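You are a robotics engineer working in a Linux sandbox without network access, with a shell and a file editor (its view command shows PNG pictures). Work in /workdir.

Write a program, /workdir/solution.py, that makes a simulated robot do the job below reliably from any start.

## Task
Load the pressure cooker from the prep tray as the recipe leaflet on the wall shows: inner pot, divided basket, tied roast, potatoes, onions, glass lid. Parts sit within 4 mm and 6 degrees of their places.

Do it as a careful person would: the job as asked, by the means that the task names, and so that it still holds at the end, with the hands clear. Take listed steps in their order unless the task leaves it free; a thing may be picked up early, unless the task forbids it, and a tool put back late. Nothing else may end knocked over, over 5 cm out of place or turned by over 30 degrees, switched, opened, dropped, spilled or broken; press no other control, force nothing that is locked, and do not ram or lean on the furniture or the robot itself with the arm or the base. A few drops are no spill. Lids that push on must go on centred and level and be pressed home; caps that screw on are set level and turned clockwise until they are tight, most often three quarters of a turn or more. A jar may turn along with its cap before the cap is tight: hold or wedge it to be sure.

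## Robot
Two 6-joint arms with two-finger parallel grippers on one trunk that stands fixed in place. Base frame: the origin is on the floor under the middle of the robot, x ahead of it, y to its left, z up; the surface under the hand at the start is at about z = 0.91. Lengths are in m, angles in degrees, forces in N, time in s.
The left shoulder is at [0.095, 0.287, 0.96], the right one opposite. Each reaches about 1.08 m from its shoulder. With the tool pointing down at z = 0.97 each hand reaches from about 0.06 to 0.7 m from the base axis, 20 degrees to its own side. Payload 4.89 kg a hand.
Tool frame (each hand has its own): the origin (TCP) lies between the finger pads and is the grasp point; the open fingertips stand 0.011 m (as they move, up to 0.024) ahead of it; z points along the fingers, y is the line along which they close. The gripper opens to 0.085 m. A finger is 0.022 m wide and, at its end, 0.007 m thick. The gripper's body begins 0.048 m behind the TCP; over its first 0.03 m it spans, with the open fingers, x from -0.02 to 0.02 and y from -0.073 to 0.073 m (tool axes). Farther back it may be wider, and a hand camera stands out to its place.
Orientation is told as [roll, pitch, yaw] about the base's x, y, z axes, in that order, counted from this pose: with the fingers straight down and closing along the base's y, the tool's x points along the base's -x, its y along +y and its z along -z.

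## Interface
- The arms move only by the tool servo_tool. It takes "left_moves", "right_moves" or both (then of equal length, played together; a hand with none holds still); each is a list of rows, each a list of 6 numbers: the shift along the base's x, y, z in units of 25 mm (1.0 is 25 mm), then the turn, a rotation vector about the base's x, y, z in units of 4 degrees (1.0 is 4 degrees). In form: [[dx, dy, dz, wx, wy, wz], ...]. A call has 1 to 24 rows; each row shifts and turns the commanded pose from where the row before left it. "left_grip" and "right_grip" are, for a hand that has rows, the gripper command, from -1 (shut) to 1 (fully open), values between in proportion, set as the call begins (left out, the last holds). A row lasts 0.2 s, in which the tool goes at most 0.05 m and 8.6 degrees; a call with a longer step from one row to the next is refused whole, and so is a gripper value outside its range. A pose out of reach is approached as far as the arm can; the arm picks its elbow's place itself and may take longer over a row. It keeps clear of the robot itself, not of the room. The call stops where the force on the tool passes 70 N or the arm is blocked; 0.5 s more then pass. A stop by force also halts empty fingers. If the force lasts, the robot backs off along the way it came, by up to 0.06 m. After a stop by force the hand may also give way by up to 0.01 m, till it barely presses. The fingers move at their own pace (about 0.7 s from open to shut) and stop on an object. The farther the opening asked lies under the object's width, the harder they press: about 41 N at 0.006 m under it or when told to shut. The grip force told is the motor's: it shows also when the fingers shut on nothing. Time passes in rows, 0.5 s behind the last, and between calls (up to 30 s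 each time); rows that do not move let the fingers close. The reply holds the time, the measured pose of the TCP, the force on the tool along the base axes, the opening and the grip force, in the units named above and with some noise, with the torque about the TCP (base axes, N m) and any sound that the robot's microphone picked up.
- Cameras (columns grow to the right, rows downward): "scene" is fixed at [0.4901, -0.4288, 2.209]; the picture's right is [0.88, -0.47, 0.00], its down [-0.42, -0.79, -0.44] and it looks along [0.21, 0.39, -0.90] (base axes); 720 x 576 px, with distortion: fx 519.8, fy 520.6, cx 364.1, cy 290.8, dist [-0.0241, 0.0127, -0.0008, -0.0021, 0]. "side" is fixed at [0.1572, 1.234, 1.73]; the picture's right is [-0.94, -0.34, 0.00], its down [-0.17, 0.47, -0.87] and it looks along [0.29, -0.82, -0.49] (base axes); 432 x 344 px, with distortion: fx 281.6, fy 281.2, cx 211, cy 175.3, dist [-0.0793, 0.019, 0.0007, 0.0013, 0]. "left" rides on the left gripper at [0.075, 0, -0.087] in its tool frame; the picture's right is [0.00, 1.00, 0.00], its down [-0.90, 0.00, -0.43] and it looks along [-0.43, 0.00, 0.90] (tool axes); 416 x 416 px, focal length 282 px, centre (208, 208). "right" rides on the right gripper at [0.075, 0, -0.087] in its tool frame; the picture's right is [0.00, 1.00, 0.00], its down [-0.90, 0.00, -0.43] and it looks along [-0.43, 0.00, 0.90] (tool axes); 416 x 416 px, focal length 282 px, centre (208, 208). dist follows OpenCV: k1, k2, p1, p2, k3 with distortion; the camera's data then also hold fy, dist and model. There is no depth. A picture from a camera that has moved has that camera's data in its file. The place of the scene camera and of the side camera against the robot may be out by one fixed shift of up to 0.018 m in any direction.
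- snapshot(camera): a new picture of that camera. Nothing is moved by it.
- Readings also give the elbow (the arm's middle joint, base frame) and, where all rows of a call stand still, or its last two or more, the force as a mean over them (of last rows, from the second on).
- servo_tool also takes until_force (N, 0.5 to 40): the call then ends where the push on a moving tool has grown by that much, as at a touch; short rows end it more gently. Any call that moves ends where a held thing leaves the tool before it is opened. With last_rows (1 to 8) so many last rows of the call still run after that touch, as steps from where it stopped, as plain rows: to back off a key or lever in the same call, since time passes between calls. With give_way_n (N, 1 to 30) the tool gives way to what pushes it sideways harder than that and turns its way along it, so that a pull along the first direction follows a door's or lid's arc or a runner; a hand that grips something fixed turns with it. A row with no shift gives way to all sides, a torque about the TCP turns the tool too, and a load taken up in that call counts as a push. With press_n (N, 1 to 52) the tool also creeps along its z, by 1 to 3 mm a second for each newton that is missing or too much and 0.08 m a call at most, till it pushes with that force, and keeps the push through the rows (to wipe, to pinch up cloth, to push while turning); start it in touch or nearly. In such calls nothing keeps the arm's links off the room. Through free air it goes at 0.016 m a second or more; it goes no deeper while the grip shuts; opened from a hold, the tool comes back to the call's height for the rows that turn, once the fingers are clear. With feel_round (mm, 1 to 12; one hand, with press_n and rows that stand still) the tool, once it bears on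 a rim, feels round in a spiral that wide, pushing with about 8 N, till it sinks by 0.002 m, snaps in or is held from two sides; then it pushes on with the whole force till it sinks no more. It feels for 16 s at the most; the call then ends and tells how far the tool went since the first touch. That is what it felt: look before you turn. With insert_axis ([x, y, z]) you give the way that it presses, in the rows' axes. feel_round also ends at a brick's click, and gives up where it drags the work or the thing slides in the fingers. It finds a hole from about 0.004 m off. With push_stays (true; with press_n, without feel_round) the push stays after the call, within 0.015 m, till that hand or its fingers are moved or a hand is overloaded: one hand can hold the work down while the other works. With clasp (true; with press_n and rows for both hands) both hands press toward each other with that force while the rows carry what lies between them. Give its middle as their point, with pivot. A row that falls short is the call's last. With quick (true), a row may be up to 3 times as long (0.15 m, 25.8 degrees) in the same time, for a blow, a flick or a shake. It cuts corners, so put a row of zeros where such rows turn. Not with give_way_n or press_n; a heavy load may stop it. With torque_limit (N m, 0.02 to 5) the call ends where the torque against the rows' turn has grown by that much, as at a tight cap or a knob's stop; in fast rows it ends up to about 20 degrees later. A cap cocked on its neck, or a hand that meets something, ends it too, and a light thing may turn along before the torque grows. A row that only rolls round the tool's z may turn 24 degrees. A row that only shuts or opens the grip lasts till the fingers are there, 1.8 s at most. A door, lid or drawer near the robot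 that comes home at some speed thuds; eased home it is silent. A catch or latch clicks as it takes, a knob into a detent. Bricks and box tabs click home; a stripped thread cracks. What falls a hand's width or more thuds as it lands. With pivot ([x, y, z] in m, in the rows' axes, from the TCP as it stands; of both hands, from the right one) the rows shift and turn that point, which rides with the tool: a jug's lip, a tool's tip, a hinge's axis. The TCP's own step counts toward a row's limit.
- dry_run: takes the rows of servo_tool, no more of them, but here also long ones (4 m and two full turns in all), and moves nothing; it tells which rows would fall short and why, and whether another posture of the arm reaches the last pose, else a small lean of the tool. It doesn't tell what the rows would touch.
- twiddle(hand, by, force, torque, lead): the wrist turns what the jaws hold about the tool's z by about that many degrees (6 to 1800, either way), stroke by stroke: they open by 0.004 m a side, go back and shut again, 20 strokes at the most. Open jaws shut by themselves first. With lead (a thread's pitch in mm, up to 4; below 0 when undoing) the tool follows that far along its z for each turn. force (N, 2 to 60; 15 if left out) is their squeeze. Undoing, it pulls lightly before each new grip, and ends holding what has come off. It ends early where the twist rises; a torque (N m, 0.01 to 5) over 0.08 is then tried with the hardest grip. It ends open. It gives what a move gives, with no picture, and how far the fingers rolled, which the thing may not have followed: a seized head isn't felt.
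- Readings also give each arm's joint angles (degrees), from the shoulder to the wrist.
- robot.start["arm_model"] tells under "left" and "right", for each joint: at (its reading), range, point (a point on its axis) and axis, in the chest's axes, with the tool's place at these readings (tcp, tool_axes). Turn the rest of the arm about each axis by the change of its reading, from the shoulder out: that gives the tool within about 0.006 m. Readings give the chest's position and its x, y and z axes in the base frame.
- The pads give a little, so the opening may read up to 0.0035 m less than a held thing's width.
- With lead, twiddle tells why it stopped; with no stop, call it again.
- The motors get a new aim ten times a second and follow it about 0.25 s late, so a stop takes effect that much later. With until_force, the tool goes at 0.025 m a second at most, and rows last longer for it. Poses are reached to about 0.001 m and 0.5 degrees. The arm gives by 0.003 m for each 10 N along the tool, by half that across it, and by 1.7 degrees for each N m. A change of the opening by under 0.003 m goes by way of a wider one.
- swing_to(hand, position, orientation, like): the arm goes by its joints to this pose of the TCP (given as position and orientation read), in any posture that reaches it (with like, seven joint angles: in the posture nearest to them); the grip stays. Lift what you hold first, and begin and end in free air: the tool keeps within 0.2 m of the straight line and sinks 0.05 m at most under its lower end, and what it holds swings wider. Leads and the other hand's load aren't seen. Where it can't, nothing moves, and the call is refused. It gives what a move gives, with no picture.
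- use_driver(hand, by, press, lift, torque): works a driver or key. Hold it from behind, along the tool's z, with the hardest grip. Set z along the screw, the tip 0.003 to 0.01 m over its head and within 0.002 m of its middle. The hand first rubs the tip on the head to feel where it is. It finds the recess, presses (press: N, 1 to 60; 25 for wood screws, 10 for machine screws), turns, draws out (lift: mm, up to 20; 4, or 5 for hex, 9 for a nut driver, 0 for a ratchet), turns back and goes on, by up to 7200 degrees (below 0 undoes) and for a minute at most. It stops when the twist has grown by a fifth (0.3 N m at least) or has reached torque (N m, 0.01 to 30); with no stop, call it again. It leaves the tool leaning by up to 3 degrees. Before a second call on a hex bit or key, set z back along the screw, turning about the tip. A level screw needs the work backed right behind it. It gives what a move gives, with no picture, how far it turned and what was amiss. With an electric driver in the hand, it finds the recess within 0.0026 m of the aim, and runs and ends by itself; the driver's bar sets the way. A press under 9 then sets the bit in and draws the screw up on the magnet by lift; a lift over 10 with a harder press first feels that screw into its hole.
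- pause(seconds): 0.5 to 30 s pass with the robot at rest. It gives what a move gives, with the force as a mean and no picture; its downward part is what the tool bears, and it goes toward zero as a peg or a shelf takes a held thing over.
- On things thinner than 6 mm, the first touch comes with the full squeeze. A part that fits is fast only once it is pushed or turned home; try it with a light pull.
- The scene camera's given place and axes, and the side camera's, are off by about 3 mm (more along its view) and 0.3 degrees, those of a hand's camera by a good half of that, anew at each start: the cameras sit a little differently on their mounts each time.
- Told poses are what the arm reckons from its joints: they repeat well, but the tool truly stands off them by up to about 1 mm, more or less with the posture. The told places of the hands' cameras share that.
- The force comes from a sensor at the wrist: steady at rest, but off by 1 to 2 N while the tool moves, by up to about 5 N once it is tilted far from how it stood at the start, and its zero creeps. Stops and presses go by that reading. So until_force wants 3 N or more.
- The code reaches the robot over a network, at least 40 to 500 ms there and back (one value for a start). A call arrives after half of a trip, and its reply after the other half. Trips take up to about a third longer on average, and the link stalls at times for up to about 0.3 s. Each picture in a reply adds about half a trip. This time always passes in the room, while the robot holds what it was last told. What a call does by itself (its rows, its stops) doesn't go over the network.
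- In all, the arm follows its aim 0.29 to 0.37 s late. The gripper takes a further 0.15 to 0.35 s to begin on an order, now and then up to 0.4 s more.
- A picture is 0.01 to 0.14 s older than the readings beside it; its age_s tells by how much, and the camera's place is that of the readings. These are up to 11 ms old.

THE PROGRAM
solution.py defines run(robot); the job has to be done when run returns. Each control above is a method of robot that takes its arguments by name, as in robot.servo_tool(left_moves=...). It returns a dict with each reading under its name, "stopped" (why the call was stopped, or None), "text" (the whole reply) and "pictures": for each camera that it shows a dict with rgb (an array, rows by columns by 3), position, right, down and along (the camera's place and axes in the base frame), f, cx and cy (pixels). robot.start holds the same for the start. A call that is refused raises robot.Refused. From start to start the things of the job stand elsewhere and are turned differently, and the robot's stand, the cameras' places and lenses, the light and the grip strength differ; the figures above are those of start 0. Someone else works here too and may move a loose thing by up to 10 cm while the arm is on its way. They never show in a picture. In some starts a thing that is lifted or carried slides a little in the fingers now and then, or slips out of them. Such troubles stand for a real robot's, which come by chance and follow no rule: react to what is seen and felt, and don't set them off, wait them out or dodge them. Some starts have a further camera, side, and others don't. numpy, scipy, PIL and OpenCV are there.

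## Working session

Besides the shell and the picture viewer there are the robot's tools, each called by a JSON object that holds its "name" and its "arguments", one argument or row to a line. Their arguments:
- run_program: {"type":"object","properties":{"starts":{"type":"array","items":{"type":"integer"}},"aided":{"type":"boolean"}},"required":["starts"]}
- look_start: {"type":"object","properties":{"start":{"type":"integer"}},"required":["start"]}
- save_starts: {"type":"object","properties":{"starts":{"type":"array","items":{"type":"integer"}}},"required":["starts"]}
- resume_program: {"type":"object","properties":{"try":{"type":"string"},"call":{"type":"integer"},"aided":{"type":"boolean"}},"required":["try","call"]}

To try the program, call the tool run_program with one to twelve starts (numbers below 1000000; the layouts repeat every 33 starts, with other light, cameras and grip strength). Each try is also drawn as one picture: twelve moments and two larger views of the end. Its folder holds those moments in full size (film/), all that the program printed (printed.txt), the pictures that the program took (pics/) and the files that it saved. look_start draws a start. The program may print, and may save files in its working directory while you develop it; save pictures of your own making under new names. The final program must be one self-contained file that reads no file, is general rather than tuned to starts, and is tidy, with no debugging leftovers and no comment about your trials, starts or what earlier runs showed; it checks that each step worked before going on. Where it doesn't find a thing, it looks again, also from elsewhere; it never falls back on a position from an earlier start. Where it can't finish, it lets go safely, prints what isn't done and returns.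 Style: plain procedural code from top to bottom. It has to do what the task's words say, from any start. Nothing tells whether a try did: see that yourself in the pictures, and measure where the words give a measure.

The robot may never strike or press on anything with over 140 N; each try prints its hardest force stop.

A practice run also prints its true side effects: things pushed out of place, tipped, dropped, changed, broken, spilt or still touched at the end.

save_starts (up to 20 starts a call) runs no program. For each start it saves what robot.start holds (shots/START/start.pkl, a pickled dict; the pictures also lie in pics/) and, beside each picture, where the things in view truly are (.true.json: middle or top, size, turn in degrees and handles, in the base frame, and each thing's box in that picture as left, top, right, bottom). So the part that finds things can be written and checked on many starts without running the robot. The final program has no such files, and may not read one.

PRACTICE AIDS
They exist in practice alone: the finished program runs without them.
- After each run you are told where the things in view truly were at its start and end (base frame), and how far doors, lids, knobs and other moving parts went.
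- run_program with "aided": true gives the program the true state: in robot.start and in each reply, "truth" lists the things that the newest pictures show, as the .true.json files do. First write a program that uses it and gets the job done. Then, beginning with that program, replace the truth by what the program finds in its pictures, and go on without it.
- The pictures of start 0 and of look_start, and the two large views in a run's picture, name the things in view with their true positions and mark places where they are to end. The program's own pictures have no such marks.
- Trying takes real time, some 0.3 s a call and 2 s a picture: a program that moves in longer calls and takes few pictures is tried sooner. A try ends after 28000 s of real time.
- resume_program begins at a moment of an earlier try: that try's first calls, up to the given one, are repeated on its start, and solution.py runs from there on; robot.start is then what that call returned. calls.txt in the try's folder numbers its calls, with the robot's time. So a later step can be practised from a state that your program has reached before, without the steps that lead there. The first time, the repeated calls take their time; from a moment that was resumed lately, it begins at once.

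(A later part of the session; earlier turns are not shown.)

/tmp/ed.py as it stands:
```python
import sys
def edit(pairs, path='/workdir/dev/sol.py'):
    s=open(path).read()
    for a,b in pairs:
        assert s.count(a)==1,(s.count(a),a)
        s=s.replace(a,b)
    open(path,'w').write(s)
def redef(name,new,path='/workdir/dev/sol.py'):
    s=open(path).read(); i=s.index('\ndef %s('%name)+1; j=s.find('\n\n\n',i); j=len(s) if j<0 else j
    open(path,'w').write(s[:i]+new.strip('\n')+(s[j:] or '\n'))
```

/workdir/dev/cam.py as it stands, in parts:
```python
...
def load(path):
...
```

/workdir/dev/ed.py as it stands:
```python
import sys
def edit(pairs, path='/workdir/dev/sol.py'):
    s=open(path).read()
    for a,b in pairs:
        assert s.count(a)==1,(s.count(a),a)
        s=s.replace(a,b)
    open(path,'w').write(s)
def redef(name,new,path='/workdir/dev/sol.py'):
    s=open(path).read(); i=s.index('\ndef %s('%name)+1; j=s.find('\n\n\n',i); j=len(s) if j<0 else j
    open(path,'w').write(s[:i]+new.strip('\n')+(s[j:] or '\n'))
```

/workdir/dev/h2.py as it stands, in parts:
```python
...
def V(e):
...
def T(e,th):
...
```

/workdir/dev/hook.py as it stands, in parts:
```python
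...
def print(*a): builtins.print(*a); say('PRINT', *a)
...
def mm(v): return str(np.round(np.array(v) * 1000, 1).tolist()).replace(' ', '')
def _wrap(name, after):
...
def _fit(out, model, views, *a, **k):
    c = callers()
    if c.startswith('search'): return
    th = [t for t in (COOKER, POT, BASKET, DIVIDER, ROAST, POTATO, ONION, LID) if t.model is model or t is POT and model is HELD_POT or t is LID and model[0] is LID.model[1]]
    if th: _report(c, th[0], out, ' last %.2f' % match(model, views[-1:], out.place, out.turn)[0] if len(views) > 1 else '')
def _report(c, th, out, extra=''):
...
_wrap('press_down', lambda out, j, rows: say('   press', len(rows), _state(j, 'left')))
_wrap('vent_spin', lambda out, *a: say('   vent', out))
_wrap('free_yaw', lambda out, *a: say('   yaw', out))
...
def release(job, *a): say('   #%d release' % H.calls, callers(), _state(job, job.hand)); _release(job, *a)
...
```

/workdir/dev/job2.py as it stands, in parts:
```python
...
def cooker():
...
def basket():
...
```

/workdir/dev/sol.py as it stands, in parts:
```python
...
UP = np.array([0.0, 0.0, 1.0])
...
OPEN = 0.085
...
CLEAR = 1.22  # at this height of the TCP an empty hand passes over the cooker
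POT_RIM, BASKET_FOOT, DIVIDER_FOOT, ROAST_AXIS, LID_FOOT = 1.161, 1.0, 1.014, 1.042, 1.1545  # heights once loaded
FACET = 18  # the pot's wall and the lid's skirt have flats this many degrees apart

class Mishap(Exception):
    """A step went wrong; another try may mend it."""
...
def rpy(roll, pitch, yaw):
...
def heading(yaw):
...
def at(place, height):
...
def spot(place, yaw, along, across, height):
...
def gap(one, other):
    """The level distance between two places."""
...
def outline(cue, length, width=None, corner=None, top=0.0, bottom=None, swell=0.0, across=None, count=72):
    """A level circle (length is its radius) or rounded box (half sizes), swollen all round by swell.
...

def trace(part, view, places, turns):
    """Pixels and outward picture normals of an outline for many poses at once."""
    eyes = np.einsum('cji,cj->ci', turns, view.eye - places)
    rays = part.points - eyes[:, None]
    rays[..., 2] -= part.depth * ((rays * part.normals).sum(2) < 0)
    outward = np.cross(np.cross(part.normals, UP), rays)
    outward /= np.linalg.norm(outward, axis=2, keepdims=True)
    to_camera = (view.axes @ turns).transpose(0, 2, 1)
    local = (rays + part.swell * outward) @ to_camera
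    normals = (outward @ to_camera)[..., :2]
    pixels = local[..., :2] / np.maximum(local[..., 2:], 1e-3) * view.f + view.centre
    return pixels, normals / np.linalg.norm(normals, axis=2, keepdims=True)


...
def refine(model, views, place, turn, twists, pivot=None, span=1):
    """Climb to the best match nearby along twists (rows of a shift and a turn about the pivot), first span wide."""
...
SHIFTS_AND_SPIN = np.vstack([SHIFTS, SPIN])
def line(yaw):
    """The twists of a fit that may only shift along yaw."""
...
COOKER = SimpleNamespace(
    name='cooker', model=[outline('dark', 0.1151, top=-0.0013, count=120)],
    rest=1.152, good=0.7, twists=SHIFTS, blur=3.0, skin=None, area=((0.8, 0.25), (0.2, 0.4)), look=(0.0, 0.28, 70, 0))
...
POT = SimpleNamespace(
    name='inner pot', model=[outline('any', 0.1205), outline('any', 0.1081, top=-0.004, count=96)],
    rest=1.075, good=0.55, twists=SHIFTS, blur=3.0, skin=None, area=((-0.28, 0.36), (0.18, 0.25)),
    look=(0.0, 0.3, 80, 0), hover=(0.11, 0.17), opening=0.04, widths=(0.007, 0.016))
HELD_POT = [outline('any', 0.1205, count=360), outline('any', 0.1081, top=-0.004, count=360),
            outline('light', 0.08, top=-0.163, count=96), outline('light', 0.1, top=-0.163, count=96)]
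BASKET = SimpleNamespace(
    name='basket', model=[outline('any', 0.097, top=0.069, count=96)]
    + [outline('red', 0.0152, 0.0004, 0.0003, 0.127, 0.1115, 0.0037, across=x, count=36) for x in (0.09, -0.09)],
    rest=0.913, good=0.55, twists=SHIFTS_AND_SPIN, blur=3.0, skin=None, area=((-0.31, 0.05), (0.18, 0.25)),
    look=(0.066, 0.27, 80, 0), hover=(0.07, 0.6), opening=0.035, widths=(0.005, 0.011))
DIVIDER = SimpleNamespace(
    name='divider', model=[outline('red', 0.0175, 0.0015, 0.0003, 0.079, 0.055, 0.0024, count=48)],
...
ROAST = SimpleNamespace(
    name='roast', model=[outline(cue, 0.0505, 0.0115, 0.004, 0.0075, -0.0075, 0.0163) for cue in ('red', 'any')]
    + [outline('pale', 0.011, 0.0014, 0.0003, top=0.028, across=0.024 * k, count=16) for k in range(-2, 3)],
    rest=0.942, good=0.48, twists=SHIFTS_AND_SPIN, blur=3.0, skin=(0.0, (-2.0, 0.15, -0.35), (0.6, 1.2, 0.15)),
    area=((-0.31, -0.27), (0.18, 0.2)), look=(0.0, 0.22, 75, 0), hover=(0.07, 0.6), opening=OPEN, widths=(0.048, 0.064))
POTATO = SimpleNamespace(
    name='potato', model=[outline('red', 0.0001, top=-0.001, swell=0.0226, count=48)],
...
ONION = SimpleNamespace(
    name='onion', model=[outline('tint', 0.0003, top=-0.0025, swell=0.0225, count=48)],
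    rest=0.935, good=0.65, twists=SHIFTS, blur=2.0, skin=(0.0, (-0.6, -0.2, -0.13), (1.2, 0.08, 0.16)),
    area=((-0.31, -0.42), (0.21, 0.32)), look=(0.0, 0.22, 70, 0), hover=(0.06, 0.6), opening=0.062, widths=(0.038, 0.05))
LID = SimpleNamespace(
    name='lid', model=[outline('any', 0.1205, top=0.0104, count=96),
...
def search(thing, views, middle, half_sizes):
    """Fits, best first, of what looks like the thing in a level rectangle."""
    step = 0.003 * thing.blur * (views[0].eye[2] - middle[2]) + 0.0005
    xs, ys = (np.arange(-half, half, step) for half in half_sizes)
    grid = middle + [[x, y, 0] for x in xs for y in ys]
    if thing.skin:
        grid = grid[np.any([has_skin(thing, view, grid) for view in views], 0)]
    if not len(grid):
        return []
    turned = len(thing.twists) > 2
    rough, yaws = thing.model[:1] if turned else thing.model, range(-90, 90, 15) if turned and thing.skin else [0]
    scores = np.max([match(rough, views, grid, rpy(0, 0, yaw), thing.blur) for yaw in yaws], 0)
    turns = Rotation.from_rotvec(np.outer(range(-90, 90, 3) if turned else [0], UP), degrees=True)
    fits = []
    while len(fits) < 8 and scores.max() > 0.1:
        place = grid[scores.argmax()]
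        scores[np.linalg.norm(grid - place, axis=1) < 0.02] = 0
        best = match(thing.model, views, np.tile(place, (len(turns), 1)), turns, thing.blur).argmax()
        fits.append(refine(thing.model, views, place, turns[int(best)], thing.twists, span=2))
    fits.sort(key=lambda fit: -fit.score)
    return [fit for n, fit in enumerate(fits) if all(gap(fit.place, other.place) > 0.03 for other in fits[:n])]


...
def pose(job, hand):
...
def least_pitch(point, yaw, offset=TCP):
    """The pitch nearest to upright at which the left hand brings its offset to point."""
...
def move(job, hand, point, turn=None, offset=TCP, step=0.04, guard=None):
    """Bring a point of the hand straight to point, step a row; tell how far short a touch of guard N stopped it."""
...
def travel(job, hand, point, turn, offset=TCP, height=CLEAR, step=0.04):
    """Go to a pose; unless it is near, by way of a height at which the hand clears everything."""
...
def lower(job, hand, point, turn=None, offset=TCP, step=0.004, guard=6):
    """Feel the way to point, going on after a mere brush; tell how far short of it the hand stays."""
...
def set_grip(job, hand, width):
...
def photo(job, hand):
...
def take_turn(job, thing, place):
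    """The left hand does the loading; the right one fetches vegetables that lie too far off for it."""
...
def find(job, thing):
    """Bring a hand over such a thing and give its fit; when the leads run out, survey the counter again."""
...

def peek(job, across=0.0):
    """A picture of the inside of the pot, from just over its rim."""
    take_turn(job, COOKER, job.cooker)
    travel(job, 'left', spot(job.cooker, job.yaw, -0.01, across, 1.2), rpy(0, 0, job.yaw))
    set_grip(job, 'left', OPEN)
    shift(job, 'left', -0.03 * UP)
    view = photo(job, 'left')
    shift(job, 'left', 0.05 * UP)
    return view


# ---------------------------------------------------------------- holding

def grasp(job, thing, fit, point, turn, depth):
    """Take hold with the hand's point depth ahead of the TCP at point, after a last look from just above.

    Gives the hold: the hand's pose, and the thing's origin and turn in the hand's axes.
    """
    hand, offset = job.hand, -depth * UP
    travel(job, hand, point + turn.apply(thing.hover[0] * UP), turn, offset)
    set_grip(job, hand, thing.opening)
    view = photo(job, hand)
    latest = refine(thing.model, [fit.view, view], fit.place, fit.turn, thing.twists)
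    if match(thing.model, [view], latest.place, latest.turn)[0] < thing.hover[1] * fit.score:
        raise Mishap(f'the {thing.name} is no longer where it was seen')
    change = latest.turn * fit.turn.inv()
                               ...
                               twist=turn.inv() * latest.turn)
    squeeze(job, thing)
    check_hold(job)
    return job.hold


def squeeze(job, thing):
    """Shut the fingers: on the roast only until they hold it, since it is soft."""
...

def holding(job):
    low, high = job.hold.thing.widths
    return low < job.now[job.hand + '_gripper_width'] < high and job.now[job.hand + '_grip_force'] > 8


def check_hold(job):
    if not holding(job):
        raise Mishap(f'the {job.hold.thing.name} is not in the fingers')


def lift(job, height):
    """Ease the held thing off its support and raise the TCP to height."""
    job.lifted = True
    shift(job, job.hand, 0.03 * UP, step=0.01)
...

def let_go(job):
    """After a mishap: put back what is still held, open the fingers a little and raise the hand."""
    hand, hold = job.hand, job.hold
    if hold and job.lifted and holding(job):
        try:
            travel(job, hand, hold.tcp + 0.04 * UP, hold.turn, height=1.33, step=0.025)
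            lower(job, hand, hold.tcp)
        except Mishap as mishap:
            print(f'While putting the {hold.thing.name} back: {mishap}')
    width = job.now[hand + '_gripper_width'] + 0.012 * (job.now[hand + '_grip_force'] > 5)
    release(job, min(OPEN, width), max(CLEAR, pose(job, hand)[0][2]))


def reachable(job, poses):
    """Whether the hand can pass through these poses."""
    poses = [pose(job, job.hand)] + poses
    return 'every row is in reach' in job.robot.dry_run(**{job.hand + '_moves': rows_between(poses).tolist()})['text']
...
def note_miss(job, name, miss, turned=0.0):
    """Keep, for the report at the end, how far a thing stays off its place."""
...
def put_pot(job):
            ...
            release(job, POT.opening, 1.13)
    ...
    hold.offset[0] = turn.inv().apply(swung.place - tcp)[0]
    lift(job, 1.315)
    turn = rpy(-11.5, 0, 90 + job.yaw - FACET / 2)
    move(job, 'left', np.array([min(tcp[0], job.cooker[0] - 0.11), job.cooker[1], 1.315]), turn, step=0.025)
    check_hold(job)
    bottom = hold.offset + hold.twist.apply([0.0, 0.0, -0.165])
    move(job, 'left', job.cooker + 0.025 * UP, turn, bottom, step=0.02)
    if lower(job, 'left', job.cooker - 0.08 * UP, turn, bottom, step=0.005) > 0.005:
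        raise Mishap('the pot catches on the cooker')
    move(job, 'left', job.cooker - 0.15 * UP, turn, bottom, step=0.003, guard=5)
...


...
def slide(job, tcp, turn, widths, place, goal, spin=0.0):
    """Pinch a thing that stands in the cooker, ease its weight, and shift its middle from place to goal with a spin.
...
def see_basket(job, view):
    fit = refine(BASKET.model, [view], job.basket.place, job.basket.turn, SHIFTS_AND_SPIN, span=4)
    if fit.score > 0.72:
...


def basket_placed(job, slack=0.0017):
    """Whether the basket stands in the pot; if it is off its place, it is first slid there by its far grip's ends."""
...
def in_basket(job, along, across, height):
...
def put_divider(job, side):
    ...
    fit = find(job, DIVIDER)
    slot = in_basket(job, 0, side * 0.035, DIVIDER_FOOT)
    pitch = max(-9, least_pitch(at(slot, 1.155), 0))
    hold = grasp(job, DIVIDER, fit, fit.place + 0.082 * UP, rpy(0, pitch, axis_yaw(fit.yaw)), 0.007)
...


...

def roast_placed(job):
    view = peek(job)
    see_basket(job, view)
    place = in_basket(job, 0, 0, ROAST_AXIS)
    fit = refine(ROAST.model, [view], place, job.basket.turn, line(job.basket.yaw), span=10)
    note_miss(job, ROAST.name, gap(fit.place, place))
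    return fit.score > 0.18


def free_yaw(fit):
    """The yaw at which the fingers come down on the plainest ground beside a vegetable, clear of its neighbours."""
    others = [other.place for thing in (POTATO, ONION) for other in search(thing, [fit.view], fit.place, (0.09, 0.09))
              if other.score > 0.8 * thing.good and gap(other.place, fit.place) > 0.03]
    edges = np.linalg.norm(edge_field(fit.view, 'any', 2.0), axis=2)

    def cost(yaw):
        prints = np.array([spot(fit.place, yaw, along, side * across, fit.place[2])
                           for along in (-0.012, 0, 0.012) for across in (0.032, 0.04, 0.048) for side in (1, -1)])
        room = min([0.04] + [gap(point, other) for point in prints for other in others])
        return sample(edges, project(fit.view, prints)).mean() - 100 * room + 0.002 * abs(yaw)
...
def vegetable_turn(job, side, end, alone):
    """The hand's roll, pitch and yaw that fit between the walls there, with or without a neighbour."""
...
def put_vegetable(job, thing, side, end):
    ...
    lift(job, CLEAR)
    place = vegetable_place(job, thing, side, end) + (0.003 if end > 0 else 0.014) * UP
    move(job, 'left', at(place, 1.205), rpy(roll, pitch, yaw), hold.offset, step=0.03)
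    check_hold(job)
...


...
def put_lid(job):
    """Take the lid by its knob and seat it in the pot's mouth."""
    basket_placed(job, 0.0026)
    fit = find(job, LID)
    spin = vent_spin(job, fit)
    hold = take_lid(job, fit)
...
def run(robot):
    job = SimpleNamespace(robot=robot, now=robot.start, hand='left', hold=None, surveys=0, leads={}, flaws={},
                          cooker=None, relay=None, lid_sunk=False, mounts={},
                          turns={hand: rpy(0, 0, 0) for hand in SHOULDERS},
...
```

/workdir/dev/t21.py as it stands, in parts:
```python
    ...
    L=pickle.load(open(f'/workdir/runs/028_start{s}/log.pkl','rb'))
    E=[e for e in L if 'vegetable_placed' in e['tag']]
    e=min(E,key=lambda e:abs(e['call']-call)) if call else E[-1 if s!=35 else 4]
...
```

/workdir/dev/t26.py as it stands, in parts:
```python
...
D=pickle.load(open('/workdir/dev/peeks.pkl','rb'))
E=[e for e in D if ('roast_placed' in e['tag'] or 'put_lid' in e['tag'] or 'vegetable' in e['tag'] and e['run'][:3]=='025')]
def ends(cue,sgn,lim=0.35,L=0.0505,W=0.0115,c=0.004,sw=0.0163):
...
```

```bash
cd /workdir && cat > /tmp/e1.py <<'E'
import sys; sys.path.insert(0,'/workdir/dev')
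from ed import *
edit([
("""def trace(part, view, places, turns):""",
'''def without_sides(part):
    """Only the two ends of an oblong outline."""
    kept = np.abs(part.normals[:, 0]) > 0.3
    part.points, part.normals = part.points[kept], part.normals[kept]
    return part


def trace(part, view, places, turns):'''),
("""DIVIDER = SimpleNamespace(""",
"""LOADED_BASKET = BASKET.model[:1] + [outline('tint', 0.0152, 0.0004, 0.0003, 0.127, 0.1115, 0.0037, across=x, count=36)
                                    for x in (0.09, -0.09)]
DIVIDER = SimpleNamespace("""),
("""POTATO = SimpleNamespace(""",
"""LOADED_ROAST = [without_sides(outline('tint', 0.0505, 0.0115, 0.004, 0.0075, -0.0075, 0.0163, count=200))]
POTATO = SimpleNamespace("""),
("""LID = SimpleNamespace(""",
"""LOADED_VEGETABLE = [outline('tint', 0.0001, top=-0.0015, swell=0.0226, count=48)]
LID = SimpleNamespace("""),
("""    fits.sort(key=lambda fit: -fit.score)
    return [fit for n, fit in enumerate(fits) if all(gap(fit.place, other.place) > 0.03 for other in fits[:n])]
""",'''    return distinct(fits)


def distinct(fits):
    """The fits, best first, without those that repeat a better one."""
    fits = sorted(fits, key=lambda fit: -fit.score)
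    return [fit for n, fit in enumerate(fits) if all(gap(fit.place, other.place) > 0.03 for other in fits[:n])]
'''),
("refine(BASKET.model, [view], job.basket.place","refine(LOADED_BASKET, [view], job.basket.place"),
("slot = in_basket(job, 0, side * 0.035, DIVIDER_FOOT)\n    pitch","slot = in_basket(job, -0.0008, side * 0.035, DIVIDER_FOOT)\n    pitch"),
("""    lift(job, 1.315)
    turn = rpy(-11.5, 0, 90 + job.yaw - FACET / 2)
    move(job, 'left', np.array([min(tcp[0], job.cooker[0] - 0.11), job.cooker[1], 1.315]), turn, step=0.025)
    check_hold(job)
    bottom = hold.offset + hold.twist.apply([0.0, 0.0, -0.165])
    move(job, 'left', job.cooker + 0.025 * UP, turn, bottom, step=0.02)
""","""    lift(job, 1.315)
    turn = rpy(-11.5, 0, 90 + job.yaw - FACET / 2)
    move(job, 'left', np.array([min(tcp[0], job.cooker[0] - 0.11), job.cooker[1], 1.315]), turn, step=0.025)
    check_hold(job)
    bottom = hold.offset + hold.twist.apply([0.0, 0.0, -0.165])
    if move(job, 'left', job.cooker + 0.025 * UP, turn, bottom, step=0.02, guard=12) > 0.003:
        raise Mishap('the pot hangs too low to pass over the cooker')
"""),
("""    squeeze(job, thing)
    check_hold(job)
""","""    squeeze(job, thing)
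    job.hold.width = job.now[hand + '_gripper_width']
    check_hold(job)
"""),
("ROAST_AXIS, LID_FOOT = 1.161, 1.0, 1.014, 1.042, 1.1545  # heights once loaded\n",
 "LID_FOOT = 1.161, 1.0, 1.014, 1.1545  # heights once loaded\nROAST_AXIS, VEGETABLE_MIDDLE = 1.042, 1.035\n"),
("""    move(job, 'left', at(place, 1.205), rpy(roll""","""    move(job, 'left', at(place, 1.205), rpy(roll"""),
("place = vegetable_place(job, thing, side, end) + (0.003 if end > 0 else 0.014) * UP","place = vegetable_place(job, side, end) + (0.004 if end > 0 else 0.0145) * UP"),
])
redef('holding','''
def holding(job):
    return job.now[job.hand + '_gripper_width'] > 0.003 and job.now[job.hand + '_grip_force'] > 8
''')
redef('check_hold','''
def check_hold(job):
    thing, width = job.hold.thing, job.now[job.hand + '_gripper_width']
    if not holding(job) or not thing.widths[0] < width < thing.widths[1]:
        raise Mishap(f'the {thing.name} is not held as it should be')
    if thing is POT and width > job.hold.width + 0.0015:
        raise Mishap('the pot has slid in the fingers as far as its lip')
''')
redef('let_go','''
def let_go(job):
    """After a mishap: put back what is still held, open the fingers a little and raise the hand."""
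    hand, hold = job.hand, job.hold
    if hold and job.lifted and holding(job):
        try:
            travel(job, hand, hold.tcp + 0.07 * UP, hold.turn, height=1.37, step=0.025)
            lower(job, hand, hold.tcp)
            job.lifted = False
        except Mishap as mishap:
            print(f'While putting the {hold.thing.name} back: {mishap}')
    width = job.now[hand + '_gripper_width'] + 0.012 * (job.now[hand + '_grip_force'] > 5)
    if hold and (hold.thing is POT or not job.lifted):
        width = max(width, hold.thing.opening)
    release(job, min(OPEN, width), max(CLEAR, pose(job, hand)[0][2]))
''')
redef('roast_placed','''
def roast_placed(job):
    """Whether the roast lies between the dividers; if it lies to one side, it is first centred by its shoulders."""
    for along in (0.042, -0.036, None):
        view = peek(job)
        see_basket(job, view)
        place, yaw = in_basket(job, 0, 0, ROAST_AXIS), job.basket.yaw
        fit = refine(LOADED_ROAST, [view], place, job.basket.turn, line(yaw), span=10)
        fit = refine(LOADED_ROAST, [view], fit.place, fit.turn, SHIFTS_AND_SPIN, span=3)
        if fit.score < 0.55:
            return False
        if abs((fit.place - place) @ heading(yaw + 90)) < 0.0018 or along is None:
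            break
        pitch = least_pitch(in_basket(job, along, 0, 1.065), yaw, -0.02 * UP)
        tips, turn = in_basket(job, along, 0, 1.063 - 0.0002 * pitch), rpy(0, pitch, yaw)
        slide(job, tips + turn.apply(0.02 * UP), turn, (0.05, 0.036), tips, tips)
    note_miss(job, ROAST.name, gap(fit.place, place), fit.yaw - yaw)
    return True
''')
redef('vegetable_place','''
def vegetable_place(job, side, end):
    """The place in the far (end 1) or near (-1) half of a side's compartment."""
    return in_basket(job, 0.0255 * end, 0.0638 * side, VEGETABLE_MIDDLE)
''')
redef('vegetable_placed','''
def see_vegetables(job, side):
    """The fits, best first, of what lies in a side's compartment, with the holes in its floor smoothed away."""
    view = peek(job, 0.035 * side)
    see_basket(job, view)
    view.tones, view.edges = cv2.medianBlur(view.tones, 5), {}
    fits = [refine(LOADED_VEGETABLE, [view], in_basket(job, along, 0.063 * side, VEGETABLE_MIDDLE), rpy(0, 0, 0),
                   SHIFTS, span=4) for along in (0.027, 0.009, -0.009, -0.027)]
    return distinct(fit for fit in fits if fit.score > 0.53)


def vegetable_placed(job, thing, side, end):
    """Whether the compartment holds what it should by now; what is off its place is first slid there by its top."""
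    ends = (1,) if end > 0 else (1, -1)
    for tries_left in range(4, -1, -1):
        fits = see_vegetables(job, side)
        if len(fits) < len(ends):
            return False
        places = dict(zip(ends, sorted((fit.place for fit in fits[:len(ends)]), key=lambda place: -place[0])))
        miss, end = max((gap(places[end], vegetable_place(job, side, end)), end) for end in ends)
        if miss < 0.0023 or not tries_left:
            break
        turn = rpy(*vegetable_turn(job, side, end, len(ends) == 1))
        tcp = at(places[end], 1.042 if len(ends) == 1 else 1.043) + turn.apply([0.005, 0, 0.0215])
        slide(job, tcp, turn, (0.0455, 0.033), places[end], vegetable_place(job, side, end))
    note_miss(job, thing.name, miss)
    return True
''')
edit([("if t.model is model or t is POT and model is HELD_POT","if t.model is model or t is BASKET and model is LOADED_BASKET or t is ROAST and model is LOADED_ROAST or t is POT and model is HELD_POT"),
("_wrap('vent_spin'","_wrap('see_vegetables', lambda out, j, side: [_report('veg', POTATO if side < 0 else ONION, f, ' rel %s' % mm(j.basket.turn.inv().apply(f.place - j.basket.place)[:2])) for f in out])\n_wrap('vent_spin'")],'/workdir/dev/hook.py')
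E
python3 /tmp/e1.py && cat > dev/t27.py <<'E'
import sys,glob; sys.path.insert(0,'/workdir/dev')
from h2 import *
D=pickle.load(open('/workdir/dev/peeks.pkl','rb'))
pos=[];neg=[];miss=0
for e in D:
    if not('vegetable' in e['tag'] and e['run'][:3]>='028' or 'roast' in e['tag']): continue
    v=V(e); b=T(e,BASKET)[0]; v.tones=cv2.medianBlur(v.tones,5)
    for side in ([np.sign(v.eye[1]-b.place[1])] if 'veg' in e['tag'] else [1,-1]):
        fits=distinct(refine(LOADED_VEGETABLE,[v],spot(b.place,b.yaw,a,0.063*side,1.035),rpy(0,0,0),SHIFTS,span=4) for a in (0.027,0.009,-0.009,-0.027))
        t=[t for t in T(e,ONION if side>0 else POTATO) if gap(t.place,b.place)<0.1]
        for f in fits:
            g=[x for x in t if gap(x.place,f.place)<0.006]
            if g: pos.append(np.r_[(f.place-g[0].place)[:2]*1000,f.score*10,side])
            else: neg.append(f.score)
        miss+=sum(all(gap(x.place,f.place)>0.006 for f in fits) for x in t)
pos=np.array(pos)
for s in (1,-1): p=pos[pos[:,3]==s]; print(p.mean(0),p.std(0),p.min(0))
print(np.sort(neg)[-6:]*10,miss)
r=[]
for e in D:
    if 'divider' in e['tag']:
        v=V(e); b=T(e,BASKET)[0]
        f=refine(LOADED_ROAST,[v],at(b.place,1.042),b.turn,line(b.yaw),span=10); f=refine(LOADED_ROAST,[v],f.place,f.turn,SHIFTS_AND_SPIN,span=3); r.append(f.score)
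print('no roast',np.sort(r)[-5:]*10)
E
python3 dev/t27.py
```

```text
[0.1 0.2 8.6 1. ] [0.7 0.6 0.6 0. ] [-1.5 -1.1  7.5  1. ]
[ 0.2  0.1 11.8 -1. ] [0.7 0.6 1.3 0. ] [-1.3 -1.2  9.8 -1. ]
[3.9 4.  4.  4.1 4.1 4.3] 0
no roast [4.8 4.9 5.  5.  5.1]
```

```bash
cd /workdir && cat > /tmp/e2.py <<'E'
import sys; sys.path.insert(0,'/workdir/dev')
from ed import *
edit([("if fit.score > 0.53)","if fit.score > 0.58)"),("if fit.score < 0.55:\n            return False","if fit.score < 0.6:\n            return False"),
("""    basket_placed(job, 0.0026)
    fit = find(job, LID)
""","""    if job.lid_sunk is None:
        basket_placed(job, 0.002)
        job.lid_sunk = False
    fit = find(job, LID)
"""),
("lid_sunk=False, mounts","lid_sunk=None, mounts"),
('''    """Take the lid by its knob and seat it in the pot's mouth."""''','''    """Centre the load while the pot is still open, then take the lid by its knob and seat it in the pot's mouth."""'''),
])
redef('let_go','''
def let_go(job):
    """After a mishap: put back what is still held, open the fingers no more than is needed and raise the hand."""
    hand, hold, on_support = job.hand, job.hold, not job.lifted
    if hold and job.lifted and holding(job):
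        try:
            travel(job, hand, hold.tcp + 0.07 * UP, hold.turn, height=1.37, step=0.025)
            lower(job, hand, hold.tcp)
            on_support = True
        except Mishap as mishap:
            print(f'While putting the {hold.thing.name} back: {mishap}')
    width = job.now[hand + '_gripper_width'] + 0.012 * (job.now[hand + '_grip_force'] > 5)
    if hold and (on_support or hold.thing is POT):
        width = max(width, hold.thing.opening)
    release(job, min(OPEN, width), max(CLEAR, pose(job, hand)[0][2]))
''')
redef('peek','''
def peek(job, across=0.0):
    """A picture of the inside of the pot, from just over its rim."""
    take_turn(job, COOKER, job.cooker)
    place = spot(job.cooker, job.yaw, -0.01, across, CLEAR)
    travel(job, 'left', place, rpy(0, 0, job.yaw))
    set_grip(job, 'left', OPEN)
    lower(job, 'left', at(place, 1.17), step=0.01, guard=8)
    view = photo(job, 'left')
    move(job, 'left', place, step=0.015)
    return view
''')
E
python3 /tmp/e2.py && cat dev/sol.py dev/hook.py > solution.py && python3 -c "import solution"
```

```text
(no output)
```

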